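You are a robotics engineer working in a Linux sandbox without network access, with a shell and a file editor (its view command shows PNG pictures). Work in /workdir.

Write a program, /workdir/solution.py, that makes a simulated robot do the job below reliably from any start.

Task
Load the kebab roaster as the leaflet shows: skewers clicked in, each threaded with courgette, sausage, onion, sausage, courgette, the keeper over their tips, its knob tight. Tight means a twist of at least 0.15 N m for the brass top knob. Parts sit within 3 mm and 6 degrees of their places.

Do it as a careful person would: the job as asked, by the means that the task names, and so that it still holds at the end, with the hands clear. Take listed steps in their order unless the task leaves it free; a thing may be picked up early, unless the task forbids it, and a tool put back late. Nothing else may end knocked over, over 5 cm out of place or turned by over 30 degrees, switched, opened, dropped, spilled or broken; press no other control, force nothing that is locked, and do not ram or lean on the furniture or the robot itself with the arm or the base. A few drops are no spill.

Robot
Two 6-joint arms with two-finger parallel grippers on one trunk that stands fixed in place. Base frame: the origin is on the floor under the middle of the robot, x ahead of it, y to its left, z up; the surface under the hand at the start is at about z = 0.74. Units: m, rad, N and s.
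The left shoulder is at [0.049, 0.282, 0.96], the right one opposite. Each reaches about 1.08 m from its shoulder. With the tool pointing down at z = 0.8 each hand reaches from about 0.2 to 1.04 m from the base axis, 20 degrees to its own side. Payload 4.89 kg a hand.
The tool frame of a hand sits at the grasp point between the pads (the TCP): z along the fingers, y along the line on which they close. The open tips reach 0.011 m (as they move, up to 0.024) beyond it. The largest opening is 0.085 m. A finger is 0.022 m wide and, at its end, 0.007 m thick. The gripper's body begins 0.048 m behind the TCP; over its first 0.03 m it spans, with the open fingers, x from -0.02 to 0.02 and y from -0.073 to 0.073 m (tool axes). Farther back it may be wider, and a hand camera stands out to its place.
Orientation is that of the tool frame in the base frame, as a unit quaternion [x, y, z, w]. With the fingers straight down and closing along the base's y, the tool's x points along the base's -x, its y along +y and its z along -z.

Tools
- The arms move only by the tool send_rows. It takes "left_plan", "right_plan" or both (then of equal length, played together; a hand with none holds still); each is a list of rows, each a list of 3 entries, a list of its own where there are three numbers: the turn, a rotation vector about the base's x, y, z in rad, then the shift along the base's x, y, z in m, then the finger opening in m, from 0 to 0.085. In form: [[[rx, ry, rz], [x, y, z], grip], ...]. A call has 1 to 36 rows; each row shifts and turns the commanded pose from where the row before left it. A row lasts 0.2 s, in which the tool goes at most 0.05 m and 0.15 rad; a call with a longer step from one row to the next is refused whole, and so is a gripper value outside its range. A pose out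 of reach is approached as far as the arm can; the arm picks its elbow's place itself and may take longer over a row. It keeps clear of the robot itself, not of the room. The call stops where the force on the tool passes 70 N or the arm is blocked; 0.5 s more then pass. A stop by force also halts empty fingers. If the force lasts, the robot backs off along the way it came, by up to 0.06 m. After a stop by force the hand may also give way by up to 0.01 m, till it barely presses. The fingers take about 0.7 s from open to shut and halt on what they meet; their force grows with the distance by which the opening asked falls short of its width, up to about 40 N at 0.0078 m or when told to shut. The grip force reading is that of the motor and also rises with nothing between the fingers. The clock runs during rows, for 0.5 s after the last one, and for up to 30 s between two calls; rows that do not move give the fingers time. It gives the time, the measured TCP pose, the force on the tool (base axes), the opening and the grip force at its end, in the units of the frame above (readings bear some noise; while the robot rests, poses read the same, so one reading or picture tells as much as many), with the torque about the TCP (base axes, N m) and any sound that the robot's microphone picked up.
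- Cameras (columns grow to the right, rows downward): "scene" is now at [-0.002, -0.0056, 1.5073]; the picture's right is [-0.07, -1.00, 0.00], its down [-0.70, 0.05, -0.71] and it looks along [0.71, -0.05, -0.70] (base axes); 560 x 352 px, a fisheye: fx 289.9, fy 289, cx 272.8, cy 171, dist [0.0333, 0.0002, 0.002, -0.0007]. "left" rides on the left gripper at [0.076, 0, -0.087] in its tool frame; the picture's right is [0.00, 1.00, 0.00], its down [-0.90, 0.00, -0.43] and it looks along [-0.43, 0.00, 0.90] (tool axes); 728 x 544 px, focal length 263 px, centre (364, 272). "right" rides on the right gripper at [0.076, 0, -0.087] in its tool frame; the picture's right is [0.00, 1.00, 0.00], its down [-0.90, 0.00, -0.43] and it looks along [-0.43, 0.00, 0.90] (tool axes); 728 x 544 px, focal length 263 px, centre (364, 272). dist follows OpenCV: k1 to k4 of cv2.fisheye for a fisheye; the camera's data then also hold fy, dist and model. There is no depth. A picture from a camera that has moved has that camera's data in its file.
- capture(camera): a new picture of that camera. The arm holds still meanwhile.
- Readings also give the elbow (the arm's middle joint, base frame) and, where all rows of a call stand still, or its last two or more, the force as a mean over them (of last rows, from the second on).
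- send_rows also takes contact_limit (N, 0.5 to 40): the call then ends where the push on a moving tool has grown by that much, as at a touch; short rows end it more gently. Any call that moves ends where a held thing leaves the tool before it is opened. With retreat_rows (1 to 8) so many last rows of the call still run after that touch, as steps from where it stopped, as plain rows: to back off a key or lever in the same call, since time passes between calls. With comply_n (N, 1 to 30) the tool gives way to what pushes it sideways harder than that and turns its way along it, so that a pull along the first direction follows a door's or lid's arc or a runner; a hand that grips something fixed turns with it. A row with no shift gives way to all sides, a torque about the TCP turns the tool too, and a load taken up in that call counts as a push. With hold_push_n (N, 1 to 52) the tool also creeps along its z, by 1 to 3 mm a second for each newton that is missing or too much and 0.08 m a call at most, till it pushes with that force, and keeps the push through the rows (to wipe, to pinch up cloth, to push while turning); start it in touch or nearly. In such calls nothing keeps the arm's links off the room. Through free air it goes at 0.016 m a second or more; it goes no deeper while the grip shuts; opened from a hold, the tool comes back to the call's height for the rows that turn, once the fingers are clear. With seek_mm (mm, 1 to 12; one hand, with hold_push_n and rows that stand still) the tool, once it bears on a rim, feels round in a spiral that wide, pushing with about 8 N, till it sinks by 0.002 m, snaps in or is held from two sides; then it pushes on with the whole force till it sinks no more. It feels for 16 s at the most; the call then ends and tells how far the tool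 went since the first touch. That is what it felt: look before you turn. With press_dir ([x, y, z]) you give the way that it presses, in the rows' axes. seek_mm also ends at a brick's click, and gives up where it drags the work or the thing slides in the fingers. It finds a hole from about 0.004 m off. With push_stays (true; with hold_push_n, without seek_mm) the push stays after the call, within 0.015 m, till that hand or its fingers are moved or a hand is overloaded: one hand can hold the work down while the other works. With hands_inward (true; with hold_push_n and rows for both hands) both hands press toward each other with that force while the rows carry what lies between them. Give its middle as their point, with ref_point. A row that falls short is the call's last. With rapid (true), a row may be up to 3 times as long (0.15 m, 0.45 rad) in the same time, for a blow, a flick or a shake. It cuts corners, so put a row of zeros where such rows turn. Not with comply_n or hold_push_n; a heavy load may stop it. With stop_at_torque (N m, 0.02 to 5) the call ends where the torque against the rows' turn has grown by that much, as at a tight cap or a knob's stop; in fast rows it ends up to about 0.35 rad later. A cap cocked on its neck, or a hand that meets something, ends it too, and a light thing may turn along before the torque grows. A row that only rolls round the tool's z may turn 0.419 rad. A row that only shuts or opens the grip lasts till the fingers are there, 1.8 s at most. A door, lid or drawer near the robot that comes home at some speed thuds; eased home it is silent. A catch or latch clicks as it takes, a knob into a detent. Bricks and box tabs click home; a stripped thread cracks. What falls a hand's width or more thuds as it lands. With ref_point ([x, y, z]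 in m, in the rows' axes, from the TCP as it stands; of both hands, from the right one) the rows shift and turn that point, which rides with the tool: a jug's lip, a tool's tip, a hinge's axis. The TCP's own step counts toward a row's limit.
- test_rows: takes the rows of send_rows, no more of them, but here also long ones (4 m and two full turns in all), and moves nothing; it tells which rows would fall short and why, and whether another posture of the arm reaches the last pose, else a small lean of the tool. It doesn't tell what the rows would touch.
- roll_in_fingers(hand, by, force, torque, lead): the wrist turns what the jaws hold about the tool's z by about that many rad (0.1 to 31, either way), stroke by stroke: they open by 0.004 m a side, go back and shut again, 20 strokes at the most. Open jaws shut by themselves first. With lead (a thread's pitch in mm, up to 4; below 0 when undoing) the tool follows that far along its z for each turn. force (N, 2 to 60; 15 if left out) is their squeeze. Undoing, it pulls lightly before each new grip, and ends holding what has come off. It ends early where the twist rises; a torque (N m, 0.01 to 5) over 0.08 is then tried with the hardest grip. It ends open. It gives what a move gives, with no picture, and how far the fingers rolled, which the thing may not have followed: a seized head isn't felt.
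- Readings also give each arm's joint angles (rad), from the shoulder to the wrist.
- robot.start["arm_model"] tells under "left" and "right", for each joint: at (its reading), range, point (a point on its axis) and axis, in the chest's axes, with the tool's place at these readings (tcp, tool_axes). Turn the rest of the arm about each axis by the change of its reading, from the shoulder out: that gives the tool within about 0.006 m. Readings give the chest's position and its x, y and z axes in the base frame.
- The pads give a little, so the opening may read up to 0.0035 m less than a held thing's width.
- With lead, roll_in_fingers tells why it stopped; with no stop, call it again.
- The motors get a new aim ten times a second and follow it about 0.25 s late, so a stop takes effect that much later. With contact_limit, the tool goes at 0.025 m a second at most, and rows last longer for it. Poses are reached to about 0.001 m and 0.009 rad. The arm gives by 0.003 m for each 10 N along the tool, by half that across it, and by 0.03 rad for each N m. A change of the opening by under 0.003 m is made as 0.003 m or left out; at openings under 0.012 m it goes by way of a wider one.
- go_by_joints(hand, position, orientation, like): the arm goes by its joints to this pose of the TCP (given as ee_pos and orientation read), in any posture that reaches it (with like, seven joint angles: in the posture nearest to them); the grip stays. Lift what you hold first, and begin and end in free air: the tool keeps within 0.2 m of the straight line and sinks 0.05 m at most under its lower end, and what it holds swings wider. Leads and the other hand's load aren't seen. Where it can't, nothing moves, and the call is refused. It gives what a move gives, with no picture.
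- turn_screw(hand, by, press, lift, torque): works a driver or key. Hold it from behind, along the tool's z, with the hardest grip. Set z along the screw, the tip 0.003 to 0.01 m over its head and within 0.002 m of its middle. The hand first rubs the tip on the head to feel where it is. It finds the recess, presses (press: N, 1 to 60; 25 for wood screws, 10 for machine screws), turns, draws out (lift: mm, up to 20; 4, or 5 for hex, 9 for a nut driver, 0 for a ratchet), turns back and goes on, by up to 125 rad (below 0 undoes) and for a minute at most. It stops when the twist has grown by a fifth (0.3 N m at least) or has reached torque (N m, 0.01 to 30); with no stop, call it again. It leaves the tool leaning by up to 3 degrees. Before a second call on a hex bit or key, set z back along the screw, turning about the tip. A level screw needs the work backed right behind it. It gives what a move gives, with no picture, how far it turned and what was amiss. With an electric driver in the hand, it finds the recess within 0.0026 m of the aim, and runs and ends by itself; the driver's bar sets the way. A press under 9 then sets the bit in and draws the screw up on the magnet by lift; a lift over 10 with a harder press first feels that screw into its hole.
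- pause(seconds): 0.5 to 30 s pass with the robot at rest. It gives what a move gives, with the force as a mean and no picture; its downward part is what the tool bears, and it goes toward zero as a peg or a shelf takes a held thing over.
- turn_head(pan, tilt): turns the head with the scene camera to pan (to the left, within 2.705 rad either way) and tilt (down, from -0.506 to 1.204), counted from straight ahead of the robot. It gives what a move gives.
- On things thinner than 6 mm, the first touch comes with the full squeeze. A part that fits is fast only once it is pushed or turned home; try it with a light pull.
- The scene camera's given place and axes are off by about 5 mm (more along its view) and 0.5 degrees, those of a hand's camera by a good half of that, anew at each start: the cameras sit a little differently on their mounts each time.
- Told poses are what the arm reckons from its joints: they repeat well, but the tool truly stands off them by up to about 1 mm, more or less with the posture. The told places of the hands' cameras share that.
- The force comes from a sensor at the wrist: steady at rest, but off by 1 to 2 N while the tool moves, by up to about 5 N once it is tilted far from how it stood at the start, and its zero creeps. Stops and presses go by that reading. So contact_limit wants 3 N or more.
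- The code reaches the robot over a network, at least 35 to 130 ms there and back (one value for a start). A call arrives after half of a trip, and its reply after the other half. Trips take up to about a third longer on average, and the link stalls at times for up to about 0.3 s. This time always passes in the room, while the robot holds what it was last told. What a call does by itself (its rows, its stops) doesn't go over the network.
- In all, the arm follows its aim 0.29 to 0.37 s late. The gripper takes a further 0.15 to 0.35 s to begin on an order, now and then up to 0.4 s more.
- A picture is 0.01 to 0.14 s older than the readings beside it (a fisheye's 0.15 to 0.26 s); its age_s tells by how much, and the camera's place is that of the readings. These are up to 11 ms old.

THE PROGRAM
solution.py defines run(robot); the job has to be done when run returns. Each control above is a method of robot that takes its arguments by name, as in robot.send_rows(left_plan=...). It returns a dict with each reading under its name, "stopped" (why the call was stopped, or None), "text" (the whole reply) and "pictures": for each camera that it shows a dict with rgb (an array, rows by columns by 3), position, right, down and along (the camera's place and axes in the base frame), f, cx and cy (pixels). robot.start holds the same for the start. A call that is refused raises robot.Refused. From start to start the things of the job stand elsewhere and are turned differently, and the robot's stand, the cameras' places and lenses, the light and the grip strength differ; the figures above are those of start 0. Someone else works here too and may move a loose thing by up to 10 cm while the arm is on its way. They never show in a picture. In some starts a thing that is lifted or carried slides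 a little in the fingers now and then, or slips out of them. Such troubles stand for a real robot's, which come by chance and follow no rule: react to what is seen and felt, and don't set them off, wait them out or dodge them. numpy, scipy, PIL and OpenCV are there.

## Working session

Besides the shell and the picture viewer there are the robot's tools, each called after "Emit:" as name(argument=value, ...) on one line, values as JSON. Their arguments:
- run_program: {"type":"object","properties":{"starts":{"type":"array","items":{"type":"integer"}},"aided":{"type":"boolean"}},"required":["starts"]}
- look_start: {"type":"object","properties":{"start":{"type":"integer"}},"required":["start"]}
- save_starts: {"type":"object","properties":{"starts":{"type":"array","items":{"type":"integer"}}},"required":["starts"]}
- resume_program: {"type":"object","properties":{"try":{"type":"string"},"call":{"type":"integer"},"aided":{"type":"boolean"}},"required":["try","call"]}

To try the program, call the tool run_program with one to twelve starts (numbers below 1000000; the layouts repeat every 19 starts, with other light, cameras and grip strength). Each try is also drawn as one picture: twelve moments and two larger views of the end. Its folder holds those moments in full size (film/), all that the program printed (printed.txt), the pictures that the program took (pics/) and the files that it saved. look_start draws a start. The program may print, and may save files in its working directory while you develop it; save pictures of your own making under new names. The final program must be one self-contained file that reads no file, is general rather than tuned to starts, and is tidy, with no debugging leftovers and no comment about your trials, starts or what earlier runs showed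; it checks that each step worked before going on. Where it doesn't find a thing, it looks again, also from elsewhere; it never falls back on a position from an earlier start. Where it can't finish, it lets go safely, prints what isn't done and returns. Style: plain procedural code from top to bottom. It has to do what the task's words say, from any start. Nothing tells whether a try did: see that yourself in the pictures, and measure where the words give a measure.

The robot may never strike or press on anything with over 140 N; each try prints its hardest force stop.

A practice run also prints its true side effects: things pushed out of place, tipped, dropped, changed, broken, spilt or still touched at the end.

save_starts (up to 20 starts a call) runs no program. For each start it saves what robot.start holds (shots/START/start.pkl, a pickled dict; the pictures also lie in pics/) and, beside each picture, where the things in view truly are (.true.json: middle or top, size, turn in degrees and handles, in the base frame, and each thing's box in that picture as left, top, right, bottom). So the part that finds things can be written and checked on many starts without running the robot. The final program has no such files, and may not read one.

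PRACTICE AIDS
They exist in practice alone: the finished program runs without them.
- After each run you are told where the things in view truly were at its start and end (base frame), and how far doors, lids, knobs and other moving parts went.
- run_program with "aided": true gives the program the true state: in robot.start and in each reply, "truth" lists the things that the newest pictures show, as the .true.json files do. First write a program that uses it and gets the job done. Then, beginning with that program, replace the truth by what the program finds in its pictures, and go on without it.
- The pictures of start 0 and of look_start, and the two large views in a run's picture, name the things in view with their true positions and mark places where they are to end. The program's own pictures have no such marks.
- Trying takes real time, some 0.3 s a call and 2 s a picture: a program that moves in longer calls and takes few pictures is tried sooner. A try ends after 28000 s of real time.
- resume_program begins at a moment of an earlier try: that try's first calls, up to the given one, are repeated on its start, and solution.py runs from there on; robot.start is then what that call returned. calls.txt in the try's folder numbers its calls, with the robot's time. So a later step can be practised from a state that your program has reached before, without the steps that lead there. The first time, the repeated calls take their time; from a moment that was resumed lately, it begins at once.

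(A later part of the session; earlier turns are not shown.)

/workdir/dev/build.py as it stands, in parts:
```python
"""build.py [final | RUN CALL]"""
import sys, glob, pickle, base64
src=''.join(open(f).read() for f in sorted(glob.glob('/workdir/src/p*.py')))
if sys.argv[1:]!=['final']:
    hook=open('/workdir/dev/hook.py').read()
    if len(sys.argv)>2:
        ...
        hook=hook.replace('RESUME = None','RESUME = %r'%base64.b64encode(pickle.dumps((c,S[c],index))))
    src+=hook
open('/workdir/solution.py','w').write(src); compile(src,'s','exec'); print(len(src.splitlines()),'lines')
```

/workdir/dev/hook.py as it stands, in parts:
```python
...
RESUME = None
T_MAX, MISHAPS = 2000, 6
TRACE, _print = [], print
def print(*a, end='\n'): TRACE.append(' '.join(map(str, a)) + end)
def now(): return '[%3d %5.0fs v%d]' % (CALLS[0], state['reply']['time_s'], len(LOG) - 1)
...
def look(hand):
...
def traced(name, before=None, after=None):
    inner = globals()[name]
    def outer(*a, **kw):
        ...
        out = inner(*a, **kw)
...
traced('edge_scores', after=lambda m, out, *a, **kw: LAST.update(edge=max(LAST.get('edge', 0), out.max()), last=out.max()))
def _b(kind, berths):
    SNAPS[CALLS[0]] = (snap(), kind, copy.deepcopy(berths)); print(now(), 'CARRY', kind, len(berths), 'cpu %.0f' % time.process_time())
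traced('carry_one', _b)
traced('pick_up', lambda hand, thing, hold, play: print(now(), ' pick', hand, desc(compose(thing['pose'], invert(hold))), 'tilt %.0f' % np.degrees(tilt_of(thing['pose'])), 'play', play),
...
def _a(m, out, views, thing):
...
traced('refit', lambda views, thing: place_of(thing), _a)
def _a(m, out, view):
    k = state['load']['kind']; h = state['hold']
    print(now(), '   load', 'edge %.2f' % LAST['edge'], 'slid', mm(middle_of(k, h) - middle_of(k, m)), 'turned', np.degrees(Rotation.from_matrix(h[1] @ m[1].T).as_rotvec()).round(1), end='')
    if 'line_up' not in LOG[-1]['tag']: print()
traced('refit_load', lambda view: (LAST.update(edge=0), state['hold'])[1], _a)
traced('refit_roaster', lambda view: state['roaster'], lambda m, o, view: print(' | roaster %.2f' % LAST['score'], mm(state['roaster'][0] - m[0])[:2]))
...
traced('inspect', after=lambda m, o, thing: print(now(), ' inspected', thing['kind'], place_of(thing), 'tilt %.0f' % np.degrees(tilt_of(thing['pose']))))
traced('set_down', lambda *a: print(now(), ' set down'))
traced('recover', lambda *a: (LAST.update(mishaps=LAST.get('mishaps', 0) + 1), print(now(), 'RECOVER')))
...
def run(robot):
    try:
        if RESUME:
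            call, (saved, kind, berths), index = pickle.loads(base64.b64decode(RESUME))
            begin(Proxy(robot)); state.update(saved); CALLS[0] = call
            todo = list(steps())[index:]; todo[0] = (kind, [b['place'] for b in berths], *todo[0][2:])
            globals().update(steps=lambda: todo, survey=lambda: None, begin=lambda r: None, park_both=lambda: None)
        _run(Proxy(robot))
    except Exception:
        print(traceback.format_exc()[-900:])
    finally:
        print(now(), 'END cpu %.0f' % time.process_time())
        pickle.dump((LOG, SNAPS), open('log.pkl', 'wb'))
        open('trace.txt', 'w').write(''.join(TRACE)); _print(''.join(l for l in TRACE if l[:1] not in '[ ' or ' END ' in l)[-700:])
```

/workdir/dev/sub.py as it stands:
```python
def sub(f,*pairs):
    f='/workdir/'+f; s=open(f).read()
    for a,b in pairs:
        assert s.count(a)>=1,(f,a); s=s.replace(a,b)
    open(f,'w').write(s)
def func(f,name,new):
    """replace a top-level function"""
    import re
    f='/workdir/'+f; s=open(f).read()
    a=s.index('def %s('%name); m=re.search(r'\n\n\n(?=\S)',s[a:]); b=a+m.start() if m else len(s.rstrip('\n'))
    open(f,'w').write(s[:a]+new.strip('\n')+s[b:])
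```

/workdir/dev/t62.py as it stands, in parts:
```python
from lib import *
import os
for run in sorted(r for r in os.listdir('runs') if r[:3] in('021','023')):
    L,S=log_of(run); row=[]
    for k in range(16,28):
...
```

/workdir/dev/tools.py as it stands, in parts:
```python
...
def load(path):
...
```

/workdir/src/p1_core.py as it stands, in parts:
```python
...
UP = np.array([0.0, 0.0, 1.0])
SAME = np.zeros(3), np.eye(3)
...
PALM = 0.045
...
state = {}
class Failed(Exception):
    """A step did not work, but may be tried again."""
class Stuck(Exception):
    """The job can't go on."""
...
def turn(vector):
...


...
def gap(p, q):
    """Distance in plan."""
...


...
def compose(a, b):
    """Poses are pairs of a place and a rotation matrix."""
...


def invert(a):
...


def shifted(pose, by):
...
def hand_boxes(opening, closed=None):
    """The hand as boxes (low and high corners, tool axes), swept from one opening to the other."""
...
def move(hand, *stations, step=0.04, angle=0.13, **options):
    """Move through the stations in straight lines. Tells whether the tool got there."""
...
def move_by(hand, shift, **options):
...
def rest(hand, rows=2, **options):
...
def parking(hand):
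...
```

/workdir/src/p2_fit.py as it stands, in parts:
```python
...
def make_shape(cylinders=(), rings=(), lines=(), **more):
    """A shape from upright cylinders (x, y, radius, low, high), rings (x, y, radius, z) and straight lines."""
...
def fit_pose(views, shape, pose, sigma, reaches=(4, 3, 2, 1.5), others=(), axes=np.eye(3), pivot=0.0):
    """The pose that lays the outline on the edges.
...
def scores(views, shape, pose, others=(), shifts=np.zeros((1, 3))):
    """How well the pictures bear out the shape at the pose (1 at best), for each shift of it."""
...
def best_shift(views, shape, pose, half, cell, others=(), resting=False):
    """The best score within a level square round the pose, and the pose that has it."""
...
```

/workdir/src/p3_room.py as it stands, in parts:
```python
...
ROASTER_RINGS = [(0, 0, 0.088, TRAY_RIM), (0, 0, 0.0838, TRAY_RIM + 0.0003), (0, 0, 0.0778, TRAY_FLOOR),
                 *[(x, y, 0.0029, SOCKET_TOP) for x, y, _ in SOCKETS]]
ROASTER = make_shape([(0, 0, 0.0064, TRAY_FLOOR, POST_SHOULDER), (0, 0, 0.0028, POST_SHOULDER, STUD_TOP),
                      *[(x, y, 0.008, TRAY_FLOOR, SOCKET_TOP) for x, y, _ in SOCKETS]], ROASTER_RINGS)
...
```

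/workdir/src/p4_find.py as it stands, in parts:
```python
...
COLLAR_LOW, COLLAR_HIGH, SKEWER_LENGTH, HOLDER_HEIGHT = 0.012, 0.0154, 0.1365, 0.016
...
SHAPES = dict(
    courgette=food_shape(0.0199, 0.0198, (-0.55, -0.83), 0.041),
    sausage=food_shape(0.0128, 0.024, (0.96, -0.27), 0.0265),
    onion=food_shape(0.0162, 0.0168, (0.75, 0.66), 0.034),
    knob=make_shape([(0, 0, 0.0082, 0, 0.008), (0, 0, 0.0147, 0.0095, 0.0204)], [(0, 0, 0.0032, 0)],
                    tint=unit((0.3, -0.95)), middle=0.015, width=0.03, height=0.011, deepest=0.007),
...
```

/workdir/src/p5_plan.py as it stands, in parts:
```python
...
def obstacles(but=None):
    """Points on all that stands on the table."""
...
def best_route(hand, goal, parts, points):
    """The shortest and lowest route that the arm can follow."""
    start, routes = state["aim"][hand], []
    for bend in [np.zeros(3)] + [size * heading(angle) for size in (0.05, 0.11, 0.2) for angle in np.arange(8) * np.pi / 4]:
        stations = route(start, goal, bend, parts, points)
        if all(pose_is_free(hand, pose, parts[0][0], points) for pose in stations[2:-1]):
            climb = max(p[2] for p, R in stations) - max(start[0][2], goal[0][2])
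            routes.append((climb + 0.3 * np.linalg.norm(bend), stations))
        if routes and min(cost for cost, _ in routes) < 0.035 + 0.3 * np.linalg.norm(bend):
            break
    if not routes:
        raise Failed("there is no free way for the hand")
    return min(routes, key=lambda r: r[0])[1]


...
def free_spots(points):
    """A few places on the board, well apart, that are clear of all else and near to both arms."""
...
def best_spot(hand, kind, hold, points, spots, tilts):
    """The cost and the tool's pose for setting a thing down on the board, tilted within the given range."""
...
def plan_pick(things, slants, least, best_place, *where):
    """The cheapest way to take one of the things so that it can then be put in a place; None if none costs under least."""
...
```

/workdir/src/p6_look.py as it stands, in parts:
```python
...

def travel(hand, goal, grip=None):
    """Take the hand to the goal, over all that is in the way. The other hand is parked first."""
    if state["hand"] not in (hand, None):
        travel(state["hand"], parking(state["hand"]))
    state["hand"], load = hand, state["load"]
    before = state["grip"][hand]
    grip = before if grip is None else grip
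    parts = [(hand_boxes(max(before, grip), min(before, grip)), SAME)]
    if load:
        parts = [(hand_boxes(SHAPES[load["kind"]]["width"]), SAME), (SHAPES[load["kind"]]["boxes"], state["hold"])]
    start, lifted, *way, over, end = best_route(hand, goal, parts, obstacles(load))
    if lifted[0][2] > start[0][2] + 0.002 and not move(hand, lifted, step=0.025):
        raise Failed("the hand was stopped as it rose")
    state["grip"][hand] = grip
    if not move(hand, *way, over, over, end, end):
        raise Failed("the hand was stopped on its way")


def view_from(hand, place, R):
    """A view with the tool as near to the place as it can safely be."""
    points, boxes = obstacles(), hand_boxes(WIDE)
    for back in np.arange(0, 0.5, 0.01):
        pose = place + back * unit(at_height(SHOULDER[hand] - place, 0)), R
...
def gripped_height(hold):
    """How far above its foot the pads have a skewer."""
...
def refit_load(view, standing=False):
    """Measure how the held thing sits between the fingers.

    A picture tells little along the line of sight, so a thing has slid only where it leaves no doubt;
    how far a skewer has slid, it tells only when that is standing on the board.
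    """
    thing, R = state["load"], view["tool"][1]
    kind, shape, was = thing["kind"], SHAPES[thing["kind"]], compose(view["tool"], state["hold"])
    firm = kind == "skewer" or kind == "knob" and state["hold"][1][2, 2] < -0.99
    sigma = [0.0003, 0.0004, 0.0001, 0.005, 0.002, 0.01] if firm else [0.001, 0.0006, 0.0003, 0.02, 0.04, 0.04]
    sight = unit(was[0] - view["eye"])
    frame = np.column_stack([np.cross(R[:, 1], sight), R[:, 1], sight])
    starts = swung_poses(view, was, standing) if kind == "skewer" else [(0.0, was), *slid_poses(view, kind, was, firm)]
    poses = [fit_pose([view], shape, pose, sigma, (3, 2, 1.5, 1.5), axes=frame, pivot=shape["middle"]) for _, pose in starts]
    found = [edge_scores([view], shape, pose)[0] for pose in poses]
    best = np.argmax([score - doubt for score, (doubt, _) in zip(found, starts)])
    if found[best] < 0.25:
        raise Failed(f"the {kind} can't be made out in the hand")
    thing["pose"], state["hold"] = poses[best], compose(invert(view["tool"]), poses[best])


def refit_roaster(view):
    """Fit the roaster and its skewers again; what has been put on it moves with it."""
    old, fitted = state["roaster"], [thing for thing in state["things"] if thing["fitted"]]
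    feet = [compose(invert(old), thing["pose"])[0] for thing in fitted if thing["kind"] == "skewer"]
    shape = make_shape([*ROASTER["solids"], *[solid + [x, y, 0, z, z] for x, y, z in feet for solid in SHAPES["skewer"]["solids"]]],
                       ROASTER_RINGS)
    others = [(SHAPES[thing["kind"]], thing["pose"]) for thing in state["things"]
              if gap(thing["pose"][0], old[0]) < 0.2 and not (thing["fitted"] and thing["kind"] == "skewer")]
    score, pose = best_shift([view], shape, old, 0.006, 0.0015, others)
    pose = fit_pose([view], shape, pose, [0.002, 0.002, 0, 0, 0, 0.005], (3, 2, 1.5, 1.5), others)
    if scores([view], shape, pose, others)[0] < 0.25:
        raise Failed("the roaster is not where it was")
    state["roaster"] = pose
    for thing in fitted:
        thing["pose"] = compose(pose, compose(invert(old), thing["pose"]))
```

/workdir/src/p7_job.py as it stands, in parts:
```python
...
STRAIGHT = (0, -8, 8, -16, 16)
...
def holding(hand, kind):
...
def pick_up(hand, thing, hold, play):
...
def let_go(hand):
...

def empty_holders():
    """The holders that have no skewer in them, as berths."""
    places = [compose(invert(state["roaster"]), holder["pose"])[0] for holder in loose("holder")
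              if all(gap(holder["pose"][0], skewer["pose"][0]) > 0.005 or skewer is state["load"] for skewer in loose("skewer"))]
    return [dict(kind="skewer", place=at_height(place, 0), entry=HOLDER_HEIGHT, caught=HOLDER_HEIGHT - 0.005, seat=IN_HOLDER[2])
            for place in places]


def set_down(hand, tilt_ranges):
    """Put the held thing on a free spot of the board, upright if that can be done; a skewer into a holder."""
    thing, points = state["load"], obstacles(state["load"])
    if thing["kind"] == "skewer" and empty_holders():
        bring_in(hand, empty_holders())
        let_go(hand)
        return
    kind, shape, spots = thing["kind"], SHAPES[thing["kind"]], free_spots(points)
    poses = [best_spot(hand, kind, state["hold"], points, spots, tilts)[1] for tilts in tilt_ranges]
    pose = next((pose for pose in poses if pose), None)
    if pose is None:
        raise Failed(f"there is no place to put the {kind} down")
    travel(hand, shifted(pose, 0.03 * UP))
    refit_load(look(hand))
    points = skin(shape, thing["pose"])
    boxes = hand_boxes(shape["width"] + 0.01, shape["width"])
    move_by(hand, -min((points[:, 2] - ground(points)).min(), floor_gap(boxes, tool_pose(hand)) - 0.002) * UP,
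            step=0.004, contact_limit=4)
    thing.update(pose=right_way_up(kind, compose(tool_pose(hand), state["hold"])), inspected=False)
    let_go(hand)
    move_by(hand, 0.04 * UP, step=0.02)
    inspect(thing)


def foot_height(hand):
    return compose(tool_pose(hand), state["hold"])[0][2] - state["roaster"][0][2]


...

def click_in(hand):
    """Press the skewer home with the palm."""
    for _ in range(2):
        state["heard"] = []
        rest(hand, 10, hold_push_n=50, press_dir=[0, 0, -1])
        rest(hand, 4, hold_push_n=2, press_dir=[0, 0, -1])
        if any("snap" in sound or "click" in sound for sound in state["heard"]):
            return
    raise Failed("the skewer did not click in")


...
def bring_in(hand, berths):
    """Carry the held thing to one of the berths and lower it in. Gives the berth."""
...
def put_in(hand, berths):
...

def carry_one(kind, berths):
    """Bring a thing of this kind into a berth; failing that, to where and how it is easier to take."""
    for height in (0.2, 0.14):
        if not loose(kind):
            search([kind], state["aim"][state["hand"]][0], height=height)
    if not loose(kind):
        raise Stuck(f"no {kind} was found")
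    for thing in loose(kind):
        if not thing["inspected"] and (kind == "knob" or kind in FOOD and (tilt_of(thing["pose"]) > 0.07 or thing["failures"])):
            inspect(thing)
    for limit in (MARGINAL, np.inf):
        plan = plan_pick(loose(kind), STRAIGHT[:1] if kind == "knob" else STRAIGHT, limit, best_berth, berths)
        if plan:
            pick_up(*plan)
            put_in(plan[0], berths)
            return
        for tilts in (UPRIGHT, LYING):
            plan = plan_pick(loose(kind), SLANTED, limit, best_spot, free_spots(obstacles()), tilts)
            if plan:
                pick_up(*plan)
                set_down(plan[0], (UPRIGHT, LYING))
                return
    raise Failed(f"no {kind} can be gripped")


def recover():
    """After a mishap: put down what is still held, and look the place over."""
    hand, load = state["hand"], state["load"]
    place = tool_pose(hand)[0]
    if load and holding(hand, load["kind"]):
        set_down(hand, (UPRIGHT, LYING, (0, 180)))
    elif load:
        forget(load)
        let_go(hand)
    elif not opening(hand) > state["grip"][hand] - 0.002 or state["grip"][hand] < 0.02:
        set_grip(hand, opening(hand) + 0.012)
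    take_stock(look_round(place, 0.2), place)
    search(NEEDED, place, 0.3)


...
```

```bash
cd /workdir && python3 - <<'E'
import sys; sys.path.insert(0,'dev')
from sub import *
sub('src/p5_plan.py',('< 0.035 + 0.3 * np.linalg.norm(bend)','< (0.018 if state["load"] else 0.035) + 0.3 * np.linalg.norm(bend)'))
func('src/p6_look.py','travel','''
def travel(hand, goal, grip=None):
    """Take the hand to the goal, over all that is in the way. The other hand is parked first.

    A skewer may run down through the pads unnoticed, so it is carried under a force guard.
    """
    if state["hand"] not in (hand, None):
        travel(state["hand"], parking(state["hand"]))
    state["hand"], load = hand, state["load"]
    before = state["grip"][hand]
    grip = before if grip is None else grip
    parts = [(hand_boxes(max(before, grip), min(before, grip)), SAME)]
    if load:
        parts = [(hand_boxes(SHAPES[load["kind"]]["width"]), SAME), (SHAPES[load["kind"]]["boxes"], state["hold"])]
    start, lifted, *way, over, end = best_route(hand, goal, parts, obstacles(load))
    if lifted[0][2] > start[0][2] + 0.002 and not move(hand, lifted, step=0.025):
        raise Failed("the hand was stopped as it rose")
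    state["grip"][hand] = grip
    guard = dict(step=0.01, contact_limit=4) if load and load["kind"] == "skewer" else {}
    if not move(hand, *way, over, over, end, end, **guard):
        raise Failed("the hand was stopped on its way")
''')
func('src/p6_look.py','refit_roaster','''
def refit_roaster(view):
    """Fit the roaster and its skewers again, searching wider if it has been pushed; what is on it moves with it."""
    old, fitted = state["roaster"], [thing for thing in state["things"] if thing["fitted"]]
    feet = [compose(invert(old), thing["pose"])[0] for thing in fitted if thing["kind"] == "skewer"]
    rods = [solid + [x, y, 0, z, z] for x, y, z in feet for solid in SHAPES["skewer"]["solids"]]
    shape = make_shape([*ROASTER["solids"], *rods], ROASTER_RINGS)
    others = [(SHAPES[thing["kind"]], thing["pose"]) for thing in state["things"]
              if gap(thing["pose"][0], old[0]) < 0.2 and not (thing["fitted"] and thing["kind"] == "skewer")]
    for half, yaws in ((0.006, [0]), (0.03, np.arange(-0.2, 0.21, 0.04)), (0.11, np.arange(-0.5, 0.51, 0.1))):
        pose = max([best_shift([view], shape, (old[0], turn(yaw * UP) @ old[1]), half, 0.0015, others) for yaw in yaws],
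                   key=lambda t: t[0])[1]
        pose = fit_pose([view], shape, pose, [0.002, 0.002, 0, 0, 0, 0.005 + half / 2 * (len(yaws) > 1)], (3, 2, 1.5, 1.5), others)
        if scores([view], shape, pose, others)[0] > 0.4:
            break
    else:
        raise Failed("the roaster is not where it was")
    state["roaster"] = pose
    for thing in fitted:
        thing["pose"] = compose(pose, compose(invert(old), thing["pose"]))
''')
s=open('src/p7_job.py').read()
a=s.index('def empty_holders'); b=s.index('def set_down'); open('src/p7_job.py','w').write(s[:a]+s[b:])
sub('src/p7_job.py',('''upright if that can be done; a skewer into a holder."""''','''tilted within the first of the ranges that can be met."""'''),
('''    if thing["kind"] == "skewer" and empty_holders():
        bring_in(hand, empty_holders())
        let_go(hand)
        return
''',''),
('''def foot_height(hand):''','''def feel_skewer(hand):
    """Find how far a skewer has run down through the pads, by touching its foot on a free spot of the board."""
    points, axis = obstacles(state["load"]), state["hold"][1][:, 2]
    highest, lowest = (shifted(state["hold"], (gripped_height(state["hold"]) - height) * axis)
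                       for height in (min(gripped_height(state["hold"]), SHAPES["skewer"]["middle"] - 0.012), SKEWER_LENGTH + 0.01))
    pose = best_spot(hand, "skewer", highest, points, free_spots(points), (0, 20))[1]
    if pose is None:
        raise Failed("there is no place to stand the skewer")
    state["hold"], slack = lowest, np.linalg.norm(lowest[0] - highest[0])
    try:
        travel(hand, shifted(pose, (slack + 0.01) * UP))
    finally:
        state["hold"] = highest
    if move_by(hand, -(slack + 0.025) * UP, step=0.005, contact_limit=3):
        raise Failed("the skewer did not meet the board")
    refit_load(look(hand), standing=True)


def foot_height(hand):'''))
func('src/p7_job.py','click_in','''
def click_in(berth):
    """Press the skewer home with the palm, taking a fresh grip first if its tip is not just under that."""
    skewer = state["load"]
    if np.linalg.norm(state["hold"][0] + SKEWER_LENGTH * state["hold"][1][:, 2] + PALM * UP) > 0.015:
        let_go(state["hand"])
        plan = plan_pick([skewer], STRAIGHT, np.inf, best_berth, [berth])
        if not plan:
            raise Failed("the skewer can't be gripped in its socket")
        pick_up(*plan)
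    for _ in range(2):
        state["heard"] = []
        rest(state["hand"], 10, hold_push_n=50, press_dir=[0, 0, -1])
        rest(state["hand"], 4, hold_push_n=2, press_dir=[0, 0, -1])
        if any("snap" in sound or "click" in sound for sound in state["heard"]):
            return
    raise Failed("the skewer did not click in")
''')
sub('src/p7_job.py',('''        click_in(hand)
''','''        click_in(berth)
        hand = state["hand"]
'''),('''            pick_up(*plan)
            put_in(plan[0], berths)
''','''            pick_up(*plan)
            if kind == "skewer":
                move_by(plan[0], 0.039 * UP, step=0.025)
                refit_load(look(plan[0]))
            put_in(plan[0], berths)
'''),('''    if load and holding(hand, load["kind"]):
        set_down''','''    if load and holding(hand, load["kind"]) and load["kind"] == "skewer":
        feel_skewer(hand)
        return
    if load and holding(hand, load["kind"]):
        set_down'''),('''            carry_one(kind, berths)
        except''','''            if state["load"]:
                put_in(state["hand"], berths)
            else:
                carry_one(kind, berths)
        except'''))
sub('dev/hook.py',("def _a(m, out, view):","def _a(m, out, view, **kw):"),("traced('refit_load', lambda view:","traced('refit_load', lambda view, **kw:"),
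("traced('set_down',","traced('feel_skewer', lambda *a: print(now(), ' feel'))\ntraced('set_down',"))
E
python3 dev/build.py 023_start32 61
```

```text
1603 lines
```

```bash
cd /workdir && python3 - <<'E'
import sys; sys.path.insert(0,'dev')
from sub import *
sub('dev/hook.py',("T_MAX, MISHAPS = 2000, 6","T_MAX, MISHAPS, UNTIL = 2500, 8, 99"),
("def _b(kind, berths):\n","def _b(kind, berths):\n    if sum(t['fitted'] for t in state['things']) >= UNTIL: raise Stuck('far enough')\n"),
("print(traceback.format_exc()[-900:])","print('dev limit' if 'dev limit' in traceback.format_exc() else traceback.format_exc()[-700:])"))
sub('dev/build.py',("    src+=hook","    import os\n    hook=hook.replace('8, 99','8, %s'%os.environ.get('UNTIL',99))\n    src+=hook"))
E
UNTIL=3 python3 dev/build.py 023_start32 61
```

```text
1604 lines
```

Emit:
resume_program(try="023_start32", call=61)

```text
start 32: the program ran to its end; ended at 266 s after 69 calls; force stops 0; side effects: none; picture: runs/025_start32/film.png
truly, at the start (base frame, m): courgette round middle [0.587, 0.265, 0.762], turned 109.0 degrees; courgette round middle [0.894, 0.218, 0.762], turned -62.0 degrees; courgette round middle [0.576, 0.057, 0.762], turned -13.0 degrees; sausage chunk middle [0.808, -0.476, 0.764], turned -29.0 degrees; sausage chunk middle [0.655, -0.3, 0.764], turned -73.0 degrees; sausage chunk middle [0.775, -0.573, 0.753], turned 180.0 degrees; red onion round middle [0.631, -0.372, 0.76], turned -19.0 degrees; red onion round middle [0.638, -0.242, 0.76], turned 21.0 degrees; red onion round middle [0.675, 0.163, 0.76], turned 120.0 degrees; sausage chunk middle [0.635, -0.565, 0.752], turned -60.0 degrees; sausage chunk middle [0.803, -0.415, 0.764], turned 159.0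 degrees; sausage chunk middle [0.651, -0.124, 0.764], turned 151.0 degrees; courgette round middle [0.886, 0.073, 0.762], turned -112.0 degrees; courgette round middle [0.711, 0.084, 0.762], turned 43.0 degrees; courgette round middle [0.726, 0.014, 0.762], turned -4.0 degrees; three-armed keeper middle [0.808, 0.17, 0.759], turned -90.0 degrees
truly, at the end (base frame, m): courgette round middle [0.587, 0.265, 0.762], turned 109.0 degrees; courgette round middle [0.894, 0.218, 0.762], turned -62.0 degrees; courgette round middle [0.576, 0.057, 0.762], turned -13.0 degrees; sausage chunk middle [0.808, -0.476, 0.764], turned -29.0 degrees; sausage chunk middle [0.655, -0.3, 0.764], turned -73.0 degrees; sausage chunk middle [0.775, -0.573, 0.753], turned 180.0 degrees; red onion round middle [0.631, -0.372, 0.76], turned -19.0 degrees; red onion round middle [0.638, -0.242, 0.76], turned 21.0 degrees; red onion round middle [0.675, 0.163, 0.76], turned 120.0 degrees; sausage chunk middle [0.635, -0.565, 0.752], turned -60.0 degrees; sausage chunk middle [0.803, -0.415, 0.764], turned 159.0 degrees; sausage chunk middle [0.651, -0.124, 0.764], turned 151.0 degrees; courgette round middle [0.886, 0.073, 0.762], turned -112.0 degrees; courgette round middle [0.711, 0.084, 0.762], turned 43.0 degrees; courgette round middle [0.726, 0.014, 0.762], turned -4.0 degrees; three-armed keeper middle [0.808, 0.17, 0.759], turned -90.0 degrees
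Trying again: the skewer can't be made out in the hand.

Trying again: the skewer can't be made out in the hand.


Stopped: far enough. Not done: courgette, sausage, onion, sausage, courgette, keeper, knob.
[130   266s v14] END cpu 7
```

```bash
cd /workdir && python3 dev/tr.py $(ls runs | tail -1) 0 999
```

```text
[ 61 123s v-1] CARRY skewer 2 cpu 1
[ 61 123s v-1] pick right (0.7702 0.0306 0.8523 yaw -0 lean 0) tilt 0 play 0.02
[ 68 135s v1] held open 0.0048 grip 34.9 F [0.4 0.1 0.3]
Trying again: the skewer can't be made out in the hand.
[ 70 136s v2] RECOVER
[ 70 136s v2] feel
 [ 73] send_rows {'contact_limit': 3} row 9: CONTACT [] z 0.8865 F [0.1, 0.1, 1.8]
[ 74 149s v3] load edge 0.38 slid [-0.2 -0.2 39.4] turned [ 0. -0. -0.]
Trying again: the skewer can't be made out in the hand.
[ 77 160s v4] RECOVER
[ 77 160s v4] feel
 [ 80] send_rows {'contact_limit': 3} row 9: CONTACT [] z 0.8865 F [0.4, -0.4, 0.4]
[ 81 174s v5] load edge 0.39 slid [-0.2 -0.2 38.8] turned [-0. -0. 0.]
[ 84 185s v6] load edge 0.29 slid [0.2 0. 0.1] turned [-0. 0. 0.] | roaster 0.85 [ 0.5 -0.8]
[ 88 191s v6] lowered (0.8057 -0.0764 0.8984 yaw 30 lean 1) foot 0.0114 F [ 0. 0.3 -0.3]
[ 89 192s v6] pick right (0.8042 -0.0783 0.8600 yaw 45 lean 0) tilt 0 play 0.02
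[ 98 204s v8] held open 0.0048 grip 35.0 F [-0.2 -0.2 0.3]
 [ 99] send_rows {'hold_push_n': 50, 'press_dir': [0, 0, -1]} None ['heard: snap'] z 0.8551 F [-13.2, -6.9, 49.1]
[104 213s v9] in place skewer True 0.54
[104 213s v9] CARRY skewer 1 cpu 5
[104 213s v9] pick left (0.8352 0.0307 0.8521 yaw 0 lean 0) tilt 0 play 0.02
[113 233s v11] held open 0.0048 grip 35.2 F [0.6 0.1 1.3]
[115 234s v12] load edge 0.50 slid [ 0. -0. 0.] turned [-0. 0. 0.]
[117 244s v13] load edge 0.48 slid [-0. 0. -0.] turned [ 0.1 -0. -0. ] | roaster 0.73 [0.6 0.6]
 [122] send_rows {'contact_limit': 5} row 1: CONTACT [] z 0.8607 F [0.2, 1.0, 1.9]
[122 251s v13] lowered (0.7310 -0.1191 0.8611 yaw -0 lean 1) foot 0.0137 F [0.2 1. 1.9]
 [123] send_rows {'hold_push_n': 50, 'press_dir': [0, 0, -1]} None ['heard: snap'] z 0.8555 F [-8.9, 7.8, 49.6]
[128 259s v14] in place skewer True 0.50
Stopped: far enough. Not done: courgette, sausage, onion, sausage, courgette, keeper, knob.
[130 266s v14] END cpu 7
```

```bash
cd /workdir && python3 - <<'E'
import sys; sys.path.insert(0,'dev')
from sub import *
sub('src/p6_look.py',('''    if found[best] < 0.25:
''','''    far_off = gripped_height(state["hold"]) > 0.1
    if found[best] < (0.14 if far_off else 0.23):
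'''))
E
UNTIL=3 python3 dev/build.py 023_start37 79
```

```text
1605 lines
```

Emit:
resume_program(try="023_start37", call=79)

```text
start 37: the program ran to its end; ended at 251 s after 39 calls; force stops 0; side effects: none; picture: runs/026_start37/film.png
truly, at the start (base frame, m): courgette round middle [0.519, 0.345, 0.762], turned -157.0 degrees; courgette round middle [0.467, -0.013, 0.759], turned 139.0 degrees; courgette round middle [0.464, 0.079, 0.758], turned 43.0 degrees; sausage chunk middle [0.821, -0.296, 0.753], turned -94.0 degrees; sausage chunk middle [0.527, -0.453, 0.764], turned -10.0 degrees; sausage chunk middle [0.493, -0.26, 0.764], turned 39.0 degrees; red onion round middle [0.496, -0.337, 0.76], turned 153.0 degrees; red onion round middle [0.552, -0.021, 0.76], turned 32.0 degrees; red onion round middle [0.568, 0.07, 0.76], turned 4.0 degrees; sausage chunk middle [0.682, -0.452, 0.764], turned 77.0 degrees; sausage chunk middle [0.791, -0.19, 0.764], turned -161.0 degrees; sausage chunk middle [0.613, -0.2, 0.764], turned -169.0 degrees; courgette round middle [0.709, 0.134, 0.762], turned 95.0 degrees; courgette round middle [0.596, 0.259, 0.762], turned 160.0 degrees; courgette round middle [0.476, 0.224, 0.762], turned 135.0 degrees; three-armed keeper middle [0.689, 0.26, 0.759], turned 87.0 degrees
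truly, at the end (base frame, m): courgette round middle [0.519, 0.345, 0.762], turned -157.0 degrees; courgette round middle [0.467, -0.013, 0.759], turned 139.0 degrees; courgette round middle [0.464, 0.079, 0.758], turned 43.0 degrees; sausage chunk middle [0.821, -0.296, 0.753], turned -94.0 degrees; sausage chunk middle [0.527, -0.453, 0.764], turned -10.0 degrees; sausage chunk middle [0.493, -0.26, 0.764], turned 39.0 degrees; red onion round middle [0.496, -0.337, 0.76], turned 153.0 degrees; red onion round middle [0.552, -0.021, 0.76], turned 32.0 degrees; red onion round middle [0.568, 0.07, 0.76], turned 4.0 degrees; sausage chunk middle [0.682, -0.452, 0.764], turned 77.0 degrees; sausage chunk middle [0.791, -0.19, 0.764], turned -161.0 degrees; sausage chunk middle [0.613, -0.2, 0.764], turned -169.0 degrees; courgette round middle [0.709, 0.134, 0.762], turned 95.0 degrees; courgette round middle [0.596, 0.259, 0.762], turned 160.0 degrees; courgette round middle [0.476, 0.224, 0.762], turned 135.0 degrees; three-armed keeper middle [0.689, 0.26, 0.759], turned 87.0 degrees
Trying again: the skewer can't be made out in the hand.

Stopped: far enough. Not done: courgette, sausage, onion, sausage, courgette, keeper, knob.
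[118   251s v7] END cpu 5
```

```bash
cd /workdir && python3 dev/tr.py $(ls runs | tail -1) 0 999; UNTIL=3 python3 dev/build.py 023_start41 83
```

```text
[ 79 169s v-1] CARRY skewer 1 cpu 1
[ 79 169s v-1] pick left (0.7344 0.0798 0.8518 yaw -0 lean 0) tilt 0 play 0.02
[ 82 176s v0] refit skewer [0.735 0.08 0.852] True edge 0.34 moved [0.1 0.1 0. ]
[ 86 183s v1] held open 0.0047 grip 33.4 F [0.3 0.2 0.5]
Trying again: the skewer can't be made out in the hand.
[ 88 184s v2] RECOVER
[ 88 184s v2] feel
 [ 92] send_rows {'contact_limit': 3} row 9: CONTACT [] z 0.8836 F [0.5, 0.2, 0.6]
[ 93 203s v3] load edge 0.33 slid [ 0. -0.1 37.2] turned [ 0. -0. -0.]
[ 96 211s v4] load edge 0.43 slid [-0.1 -0. -0. ] turned [ 0.1 -0. -0. ] | roaster 0.68 [ 0.2 -0.2]
[100 217s v4] lowered (0.6325 -0.0705 0.8962 yaw -0 lean 1) foot 0.0121 F [-0.1 -0.4 0.6]
[101 218s v4] pick right (0.6322 -0.0698 0.8596 yaw -0 lean 0) tilt 0 play 0.02
[110 237s v6] held open 0.0047 grip 33.6 F [-0.3 -2.1 0.5]
 [111] send_rows {'hold_push_n': 50, 'press_dir': [0, 0, -1]} None ['heard: snap'] z 0.8554 F [-11.2, -6.1, 50.2]
[116 246s v7] in place skewer True 0.55
Stopped: far enough. Not done: courgette, sausage, onion, sausage, courgette, keeper, knob.
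[118 251s v7] END cpu 5
1605 lines
```

Emit:
resume_program(try="023_start41", call=83)

```text
start 41: the program ran to its end; ended at 247 s after 40 calls; force stops 0; side effects: none; picture: runs/027_start41/film.png
truly, at the start (base frame, m): courgette round middle [0.579, 0.319, 0.759], turned 175.0 degrees; courgette round middle [0.488, 0.209, 0.762], turned -37.0 degrees; courgette round middle [0.601, 0.084, 0.762], turned 177.0 degrees; sausage chunk middle [0.479, -0.492, 0.764], turned 86.0 degrees; sausage chunk middle [0.678, -0.464, 0.764], turned -162.0 degrees; sausage chunk middle [0.602, -0.364, 0.764], turned -98.0 degrees; red onion round middle [0.525, -0.254, 0.76], turned -166.0 degrees; red onion round middle [0.534, -0.131, 0.76], turned -128.0 degrees; red onion round middle [0.539, 0.02, 0.76], turned 108.0 degrees; sausage chunk middle [0.668, -0.368, 0.764], turned -85.0 degrees; sausage chunk middle [0.639, -0.237, 0.764], turned -74.0 degrees; sausage chunk middle [0.816, -0.363, 0.753], turned -87.0 degrees; courgette round middle [0.785, 0.154, 0.762], turned 113.0 degrees; courgette round middle [0.719, 0.153, 0.762], turned 7.0 degrees; courgette round middle [0.46, 0.316, 0.757], turned -71.0 degrees; three-armed keeper middle [0.715, 0.297, 0.759], turned 117.0 degrees
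truly, at the end (base frame, m): courgette round middle [0.579, 0.319, 0.759], turned 175.0 degrees; courgette round middle [0.488, 0.209, 0.762], turned -37.0 degrees; courgette round middle [0.601, 0.084, 0.762], turned 177.0 degrees; sausage chunk middle [0.479, -0.492, 0.764], turned 86.0 degrees; sausage chunk middle [0.678, -0.464, 0.764], turned -162.0 degrees; sausage chunk middle [0.602, -0.364, 0.764], turned -98.0 degrees; red onion round middle [0.525, -0.254, 0.76], turned -166.0 degrees; red onion round middle [0.534, -0.131, 0.76], turned -128.0 degrees; red onion round middle [0.539, 0.02, 0.76], turned 108.0 degrees; sausage chunk middle [0.668, -0.368, 0.764], turned -85.0 degrees; sausage chunk middle [0.639, -0.237, 0.764], turned -74.0 degrees; sausage chunk middle [0.816, -0.363, 0.753], turned -87.0 degrees; courgette round middle [0.785, 0.154, 0.762], turned 113.0 degrees; courgette round middle [0.719, 0.153, 0.762], turned 7.0 degrees; courgette round middle [0.46, 0.316, 0.757], turned -71.0 degrees; three-armed keeper middle [0.715, 0.297, 0.759], turned 117.0 degrees

Trying again: the hand was stopped on its way.

Stopped: far enough. Not done: courgette, sausage, onion, sausage, courgette, keeper, knob.
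[123   247s v7] END cpu 5
```

```bash
cd /workdir && python3 dev/tr.py $(ls runs | tail -1) 0 999
```

```text
[ 83 168s v-1] CARRY skewer 1 cpu 1
[ 83 168s v-1] pick right (0.7344 0.0304 0.8515 yaw -0 lean 0) tilt 0 play 0.02
[ 91 184s v1] held open 0.0048 grip 35.2 F [-0.8 -0.5 0. ]
[ 93 185s v2] load edge 0.49 slid [ 0. -0.1 0. ] turned [ 0. 0. -0.]
 [ 94] send_rows {'contact_limit': 4} row 16: CONTACT [] z 0.8903 F [-1.7, 1.4, 0.6]
Trying again: the hand was stopped on its way.
[ 94 192s v2] RECOVER
[ 94 192s v2] feel
 [ 97] send_rows {'contact_limit': 3} row 8: CONTACT [] z 0.8902 F [0.6, -0.6, 0.9]
[ 98 203s v3] load edge 0.50 slid [-0.6 -0.2 42.4] turned [ 0. -1.2 -0. ]
[101 212s v4] load edge 0.41 slid [-0. -0.2 -0. ] turned [ 0.1 -0. -0.1] | roaster 0.72 [-0.4 -0.3]
[105 218s v4] lowered (0.6319 -0.1199 0.9018 yaw 0 lean 1) foot 0.0118 F [-0.2 -1.3 0.4]
[106 220s v4] pick right (0.6313 -0.1207 0.8595 yaw 0 lean 0) tilt 0 play 0.02
[115 233s v6] held open 0.0048 grip 36.2 F [ 0.3 -1. 0. ]
 [116] send_rows {'hold_push_n': 50, 'press_dir': [0, 0, -1]} None ['heard: snap'] z 0.8547 F [-10.3, -4.9, 49.1]
[121 242s v7] in place skewer True 0.53
Stopped: far enough. Not done: courgette, sausage, onion, sausage, courgette, keeper, knob.
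[123 247s v7] END cpu 5
```

```bash
cd /workdir && for s in 30 31 34 35 36 38 39 40 61; do echo "== $s"; python3 dev/tr.py 023_start$s | grep -v -E "contact_limit': 5|roll_in|inspected (cour|saus|onio)|END|set down" | cut -c1-170; done
```

```text
== 30
[ 41 94s v16] refit skewer [ 0.681 -0.219 0.852] True edge 0.31 moved [-4.3 0.6 -0. ]
[ 44 99s v17] refit skewer [ 0.685 -0.219 0.852] True edge 0.43 moved [ 4.1 -0.1 0. ]
[ 64 135s v20] refit skewer [0.62 0.08 0.852] True edge 0.33 moved [-0. -0.3 -0. ]
[ 84 165s v24] refit skewer [0.687 0.081 0.852] True edge 0.29 moved [ 1.9 -0.3 0. ]
[385 766s v91] load edge 0.65 slid [-2.2 -0. 2.9] turned [-0.3 -1. 0.2] | roaster 0.84 [-0.1 0.6]
 [404] send_rows {'contact_limit': 4} row 7: CONTACT [] z 0.9266 F [-1.5, 0.4, 1.2]
[442 861s v104] inspected knob [ 0.4438 -0.4801 0.7663] tilt 0
 [458] send_rows {'contact_limit': 3} row 4: CONTACT [] z 0.9443 F [0.1, -0.7, 0.1]
The roaster is loaded and its knob is tight.
== 31
[444 878s v104] inspected knob [ 0.7046 -0.1815 0.7666] tilt 0
 [462] send_rows {'contact_limit': 3} row 4: CONTACT [] z 0.9459 F [-0.4, -0.4, -1.0]
The roaster is loaded and its knob is tight.
== 34
[ 41 102s v16] refit skewer [ 0.733 -0.219 0.853] True edge 0.32 moved [-1.4 0.2 -0. ]
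[ 86 177s v24] refit skewer [0.73 0.079 0.852] True edge 0.33 moved [-4.1 -2.2 -0. ]
[ 91 184s v25] refit skewer [0.733 0.08 0.852] True edge 0.55 moved [ 3.5 0.2 -0. ]
 [173] send_rows {'contact_limit': 4} row 9: CONTACT [] z 0.9243 F [-1.4, 0.7, 1.0]
[242 478s v60] in place sausage True 0.28
 [278] send_rows {'contact_limit': 4} row 9: CONTACT [] z 0.9280 F [-0.5, -0.3, -0.2]
 [405] send_rows {'contact_limit': 4} row 7: CONTACT [] z 0.9254 F [-0.7, 0.2, 1.6]
 [452] send_rows {'contact_limit': 4} row 7: CONTACT [] z 0.9281 F [-1.0, 0.8, 0.4]
 [475] send_rows {'contact_limit': 4} row 10: CONTACT [] z 0.9420 F [-1.3, 0.6, -1.1]
[477 872s v107] load edge 0.60 slid [-3.3 -0.1 5.2] turned [0.2 0.4 0.1] | roaster 0.74 [0.2 0. ]
 [479] send_rows {'contact_limit': 4} row 9: CONTACT [] z 0.9465 F [-1.4, 0.7, 0.0]
 [486] send_rows {'contact_limit': 4} row 9: CONTACT [] z 0.9475 F [-0.3, 0.2, 0.6]
[504 918s v113] inspected knob [ 0.7126 -0.2888 0.7665] tilt 0
 [519] send_rows {'contact_limit': 3} row 4: CONTACT [] z 0.9443 F [0.1, -0.3, -0.6]
The roaster is loaded and its knob is tight.
== 35
[ 64 134s v20] refit skewer [0.677 0.18 0.852] True edge 0.28 moved [-6.2 0.3 -0. ]
[ 67 139s v21] refit skewer [0.685 0.18 0.852] True edge 0.52 moved [ 8. -0.2 -0. ]
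[214 410s v53] in place sausage True 0.25
 [349] send_rows {'contact_limit': 4} row 8: CONTACT [] z 0.7798 F [0.6, -3.1, -1.0]
 [392] send_rows {'contact_limit': 4} row 7: CONTACT [] z 0.9263 F [0.1, 0.7, 0.4]
 [429] send_rows {'contact_limit': 4} row 7: CONTACT [] z 0.9265 F [0.7, 0.2, 0.3]
[468 868s v109] inspected knob [ 0.6931 -0.3289 0.7665] tilt 0
 [486] send_rows {'contact_limit': 3} row 3: CONTACT [] z 0.9444 F [-0.7, 0.5, 0.5]
The roaster is loaded and its knob is tight.
== 36
[ 89 182s v24] refit skewer [ 0.785 -0.07 0.852] True edge 0.33 moved [0.5 0.2 0. ]
[151 302s v40] load edge 0.57 slid [-0.2 -0.1 3.8] turned [ 0.4 20.4 -0.2] | roaster 0.70 [0.5 0.1]
[228 468s v59] load edge 0.52 slid [-1.3 -0. 1.9] turned [ 0.4 0.7 -0.3] | roaster 0.90 [-0.3 -0.3]
 [275] send_rows {} row 15: the held thing left the tool ['heard: thud'] z 0.9374 F [-0.2, 0.9, -0.8] SLIP onion [0.7126, 0.1372] from roaster 0.060 of 20
Trying again: the hand was stopped on its way.
[275 570s v69] RECOVER
[283 583s v72] found [('onion', [0.687, 0.152, 0.777], 7)] missing {}
 [477] send_rows {'contact_limit': 4} row 8: CONTACT [] z 0.9265 F [-0.6, 0.1, 0.6]
[514 1059s v125] inspected knob [ 0.5255 -0.155 0.7661] tilt 0
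 [530] send_rows {'contact_limit': 3} row 4: CONTACT [] z 0.9434 F [0.7, -0.2, -0.5]
The roaster is loaded and its knob is tight.
== 38
[200 414s v54] lost sausage [ 0.5598 -0.1779 0.7569]
Trying again: the sausage is not where it was.
[200 414s v54] RECOVER
[207 427s v57] found [('sausage', [0.56, -0.148, 0.752], 0)] missing {}
[232 478s v64] in place sausage True 0.28
[273 554s v72] in place sausage True 0.27
 [408] send_rows {'contact_limit': 4} row 8: CONTACT [] z 0.9289 F [-0.6, -0.2, 0.3]
[427 857s v109] load edge 0.73 slid [-1.2 0.1 1.9] turned [-0.1 -0.4 0. ] | roaster 0.87 [0. 0.4]
 [454] send_rows {'contact_limit': 4} row 7: CONTACT [] z 0.9265 F [0.3, 0.2, 0.7]
 [480] send_rows {'contact_limit': 4} row 7: CONTACT [] z 0.9263 F [-0.6, -0.8, 0.2]
 [505] send_rows {'contact_limit': 4} row 10: CONTACT [] z 0.9452 F [-0.8, 0.5, -0.3]
[507 984s v125] load edge 0.54 slid [-1.3 0. 2. ] turned [-0.2 0.3 -0.1] | roaster 0.69 [ 0.1 -0.2]
 [509] send_rows {'contact_limit': 4} row 9: CONTACT [] z 0.9456 F [-1.4, -0.6, 0.4]
 [513] send_rows {'contact_limit': 4} row 9: CONTACT [] z 0.9463 F [-1.9, -0.8, 0.1]
[533 1030s v131] inspected knob [ 0.6472 -0.127 0.7666] tilt 0
 [546] send_rows {'contact_limit': 4} row 8: CONTACT [] z 0.9465 F [0.6, 0.6, -0.7]
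 [549] send_rows {'contact_limit': 3} row 4: CONTACT [] z 0.9440 F [0.3, -0.6, -0.3]
The roaster is loaded and its knob is tight.
== 39
[ 43 96s v16] refit skewer [0.665 0.13 0.852] True edge 0.33 moved [-4.1 0. 0. ]
[ 47 101s v17] refit skewer [0.669 0.13 0.852] True edge 0.48 moved [ 3.9 -0.2 -0. ]
[200 383s v49] in place sausage True 0.28
[227 452s v56] load edge 0.30 slid [ 0.1 -0.1 0.1] turned [-0.3 -0.8 0.2] | roaster 0.78 [-0.1 0. ]
[235 464s v57] in place sausage True 0.27
 [268] send_rows {'contact_limit': 4} row 8: CONTACT [] z 0.9267 F [-0.4, -0.2, -0.3]
[328 634s v77] load edge 0.43 slid [-0.5 -0.1 2.7] turned [ 0.2 -1.9 -0.2] | roaster 0.82 [-0.4 -0.2]
[346 666s v81] load edge 0.28 slid [ 0.1 -0.1 0.1] turned [-0.3 0.7 0.2] | roaster 0.76 [0.3 0.3]
[388 744s v89] load edge 0.71 slid [-2.3 0. 2.9] turned [ 0.3 -1.5 -0.2] | roaster 0.86 [0.2 0.2]
[444 838s v101] inspected knob [ 0.4511 -0.2504 0.7538] tilt 90
[448 867s v102] refit knob [ 0.451 -0.25 0.754] False edge 0.19 moved [0. 0. 0.]
Trying again: the knob is not where it was.
[448 867s v102] RECOVER
[462 910s v107] refit knob [ 0.452 -0.251 0.754] False edge 0.17 moved [0. 0. 0.]
Trying again: the knob is not between the fingers.
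[462 910s v107] RECOVER
[473 951s v111] refit knob [ 0.451 -0.25 0.754] False edge 0.21 moved [0. 0. 0.]
[491 981s v116] inspected knob [0.5114 0.0085 0.7657] tilt 0
 [512] send_rows {'contact_limit': 3} row 4: CONTACT [] z 0.9435 F [0.6, -0.7, -0.4]
The roaster is loaded and its knob is tight.
== 40
[ 43 107s v16] refit skewer [0.716 0.23 0.852] True edge 0.28 moved [-4.5 -0.5 -0. ]
[ 47 112s v17] refit skewer [0.721 0.23 0.852] True edge 0.48 moved [ 4.5 -0.1 -0. ]
[ 65 142s v20] refit skewer [0.785 0.23 0.852] True edge 0.32 moved [-0.7 -0.3 0. ]
 [168] send_rows {'contact_limit': 4} row 8: CONTACT [] z 0.9252 F [-0.6, -0.1, -0.4]
 [256] send_rows {'contact_limit': 4} row 7: CONTACT [] z 0.9276 F [-0.1, 0.1, 0.9]
 [391] send_rows {'contact_limit': 4} row 8: CONTACT [] z 0.7818 F [-2.1, 3.5, 2.0]
 [471] send_rows {'contact_limit': 4} row 7: CONTACT [] z 0.9263 F [-0.5, 0.2, 0.1]
[512 976s v122] inspected knob [ 0.6258 -0.0889 0.7659] tilt 0
 [529] send_rows {'contact_limit': 3} row 4: CONTACT [] z 0.9438 F [-0.6, 0.2, -0.9]
The roaster is loaded and its knob is tight.
== 61
[ 41 92s v16] refit skewer [ 0.887 -0.22 0.852] True edge 0.33 moved [2.4 0.6 0. ]
[ 45 97s v17] refit skewer [ 0.88 -0.22 0.852] True edge 0.42 moved [-6.7 0.1 -0. ]
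 [197] send_rows {'contact_limit': 4} row 8: CONTACT [] z 0.9275 F [0.5, 0.0, -0.4]
[226 442s v55] in place sausage True 0.24
[475 917s v108] inspected knob [ 0.6288 -0.0691 0.7662] tilt 0
 [492] send_rows {'contact_limit': 3} row 4: CONTACT [] z 0.9441 F [0.8, -0.3, -1.1]
The roaster is loaded and its knob is tight.
```

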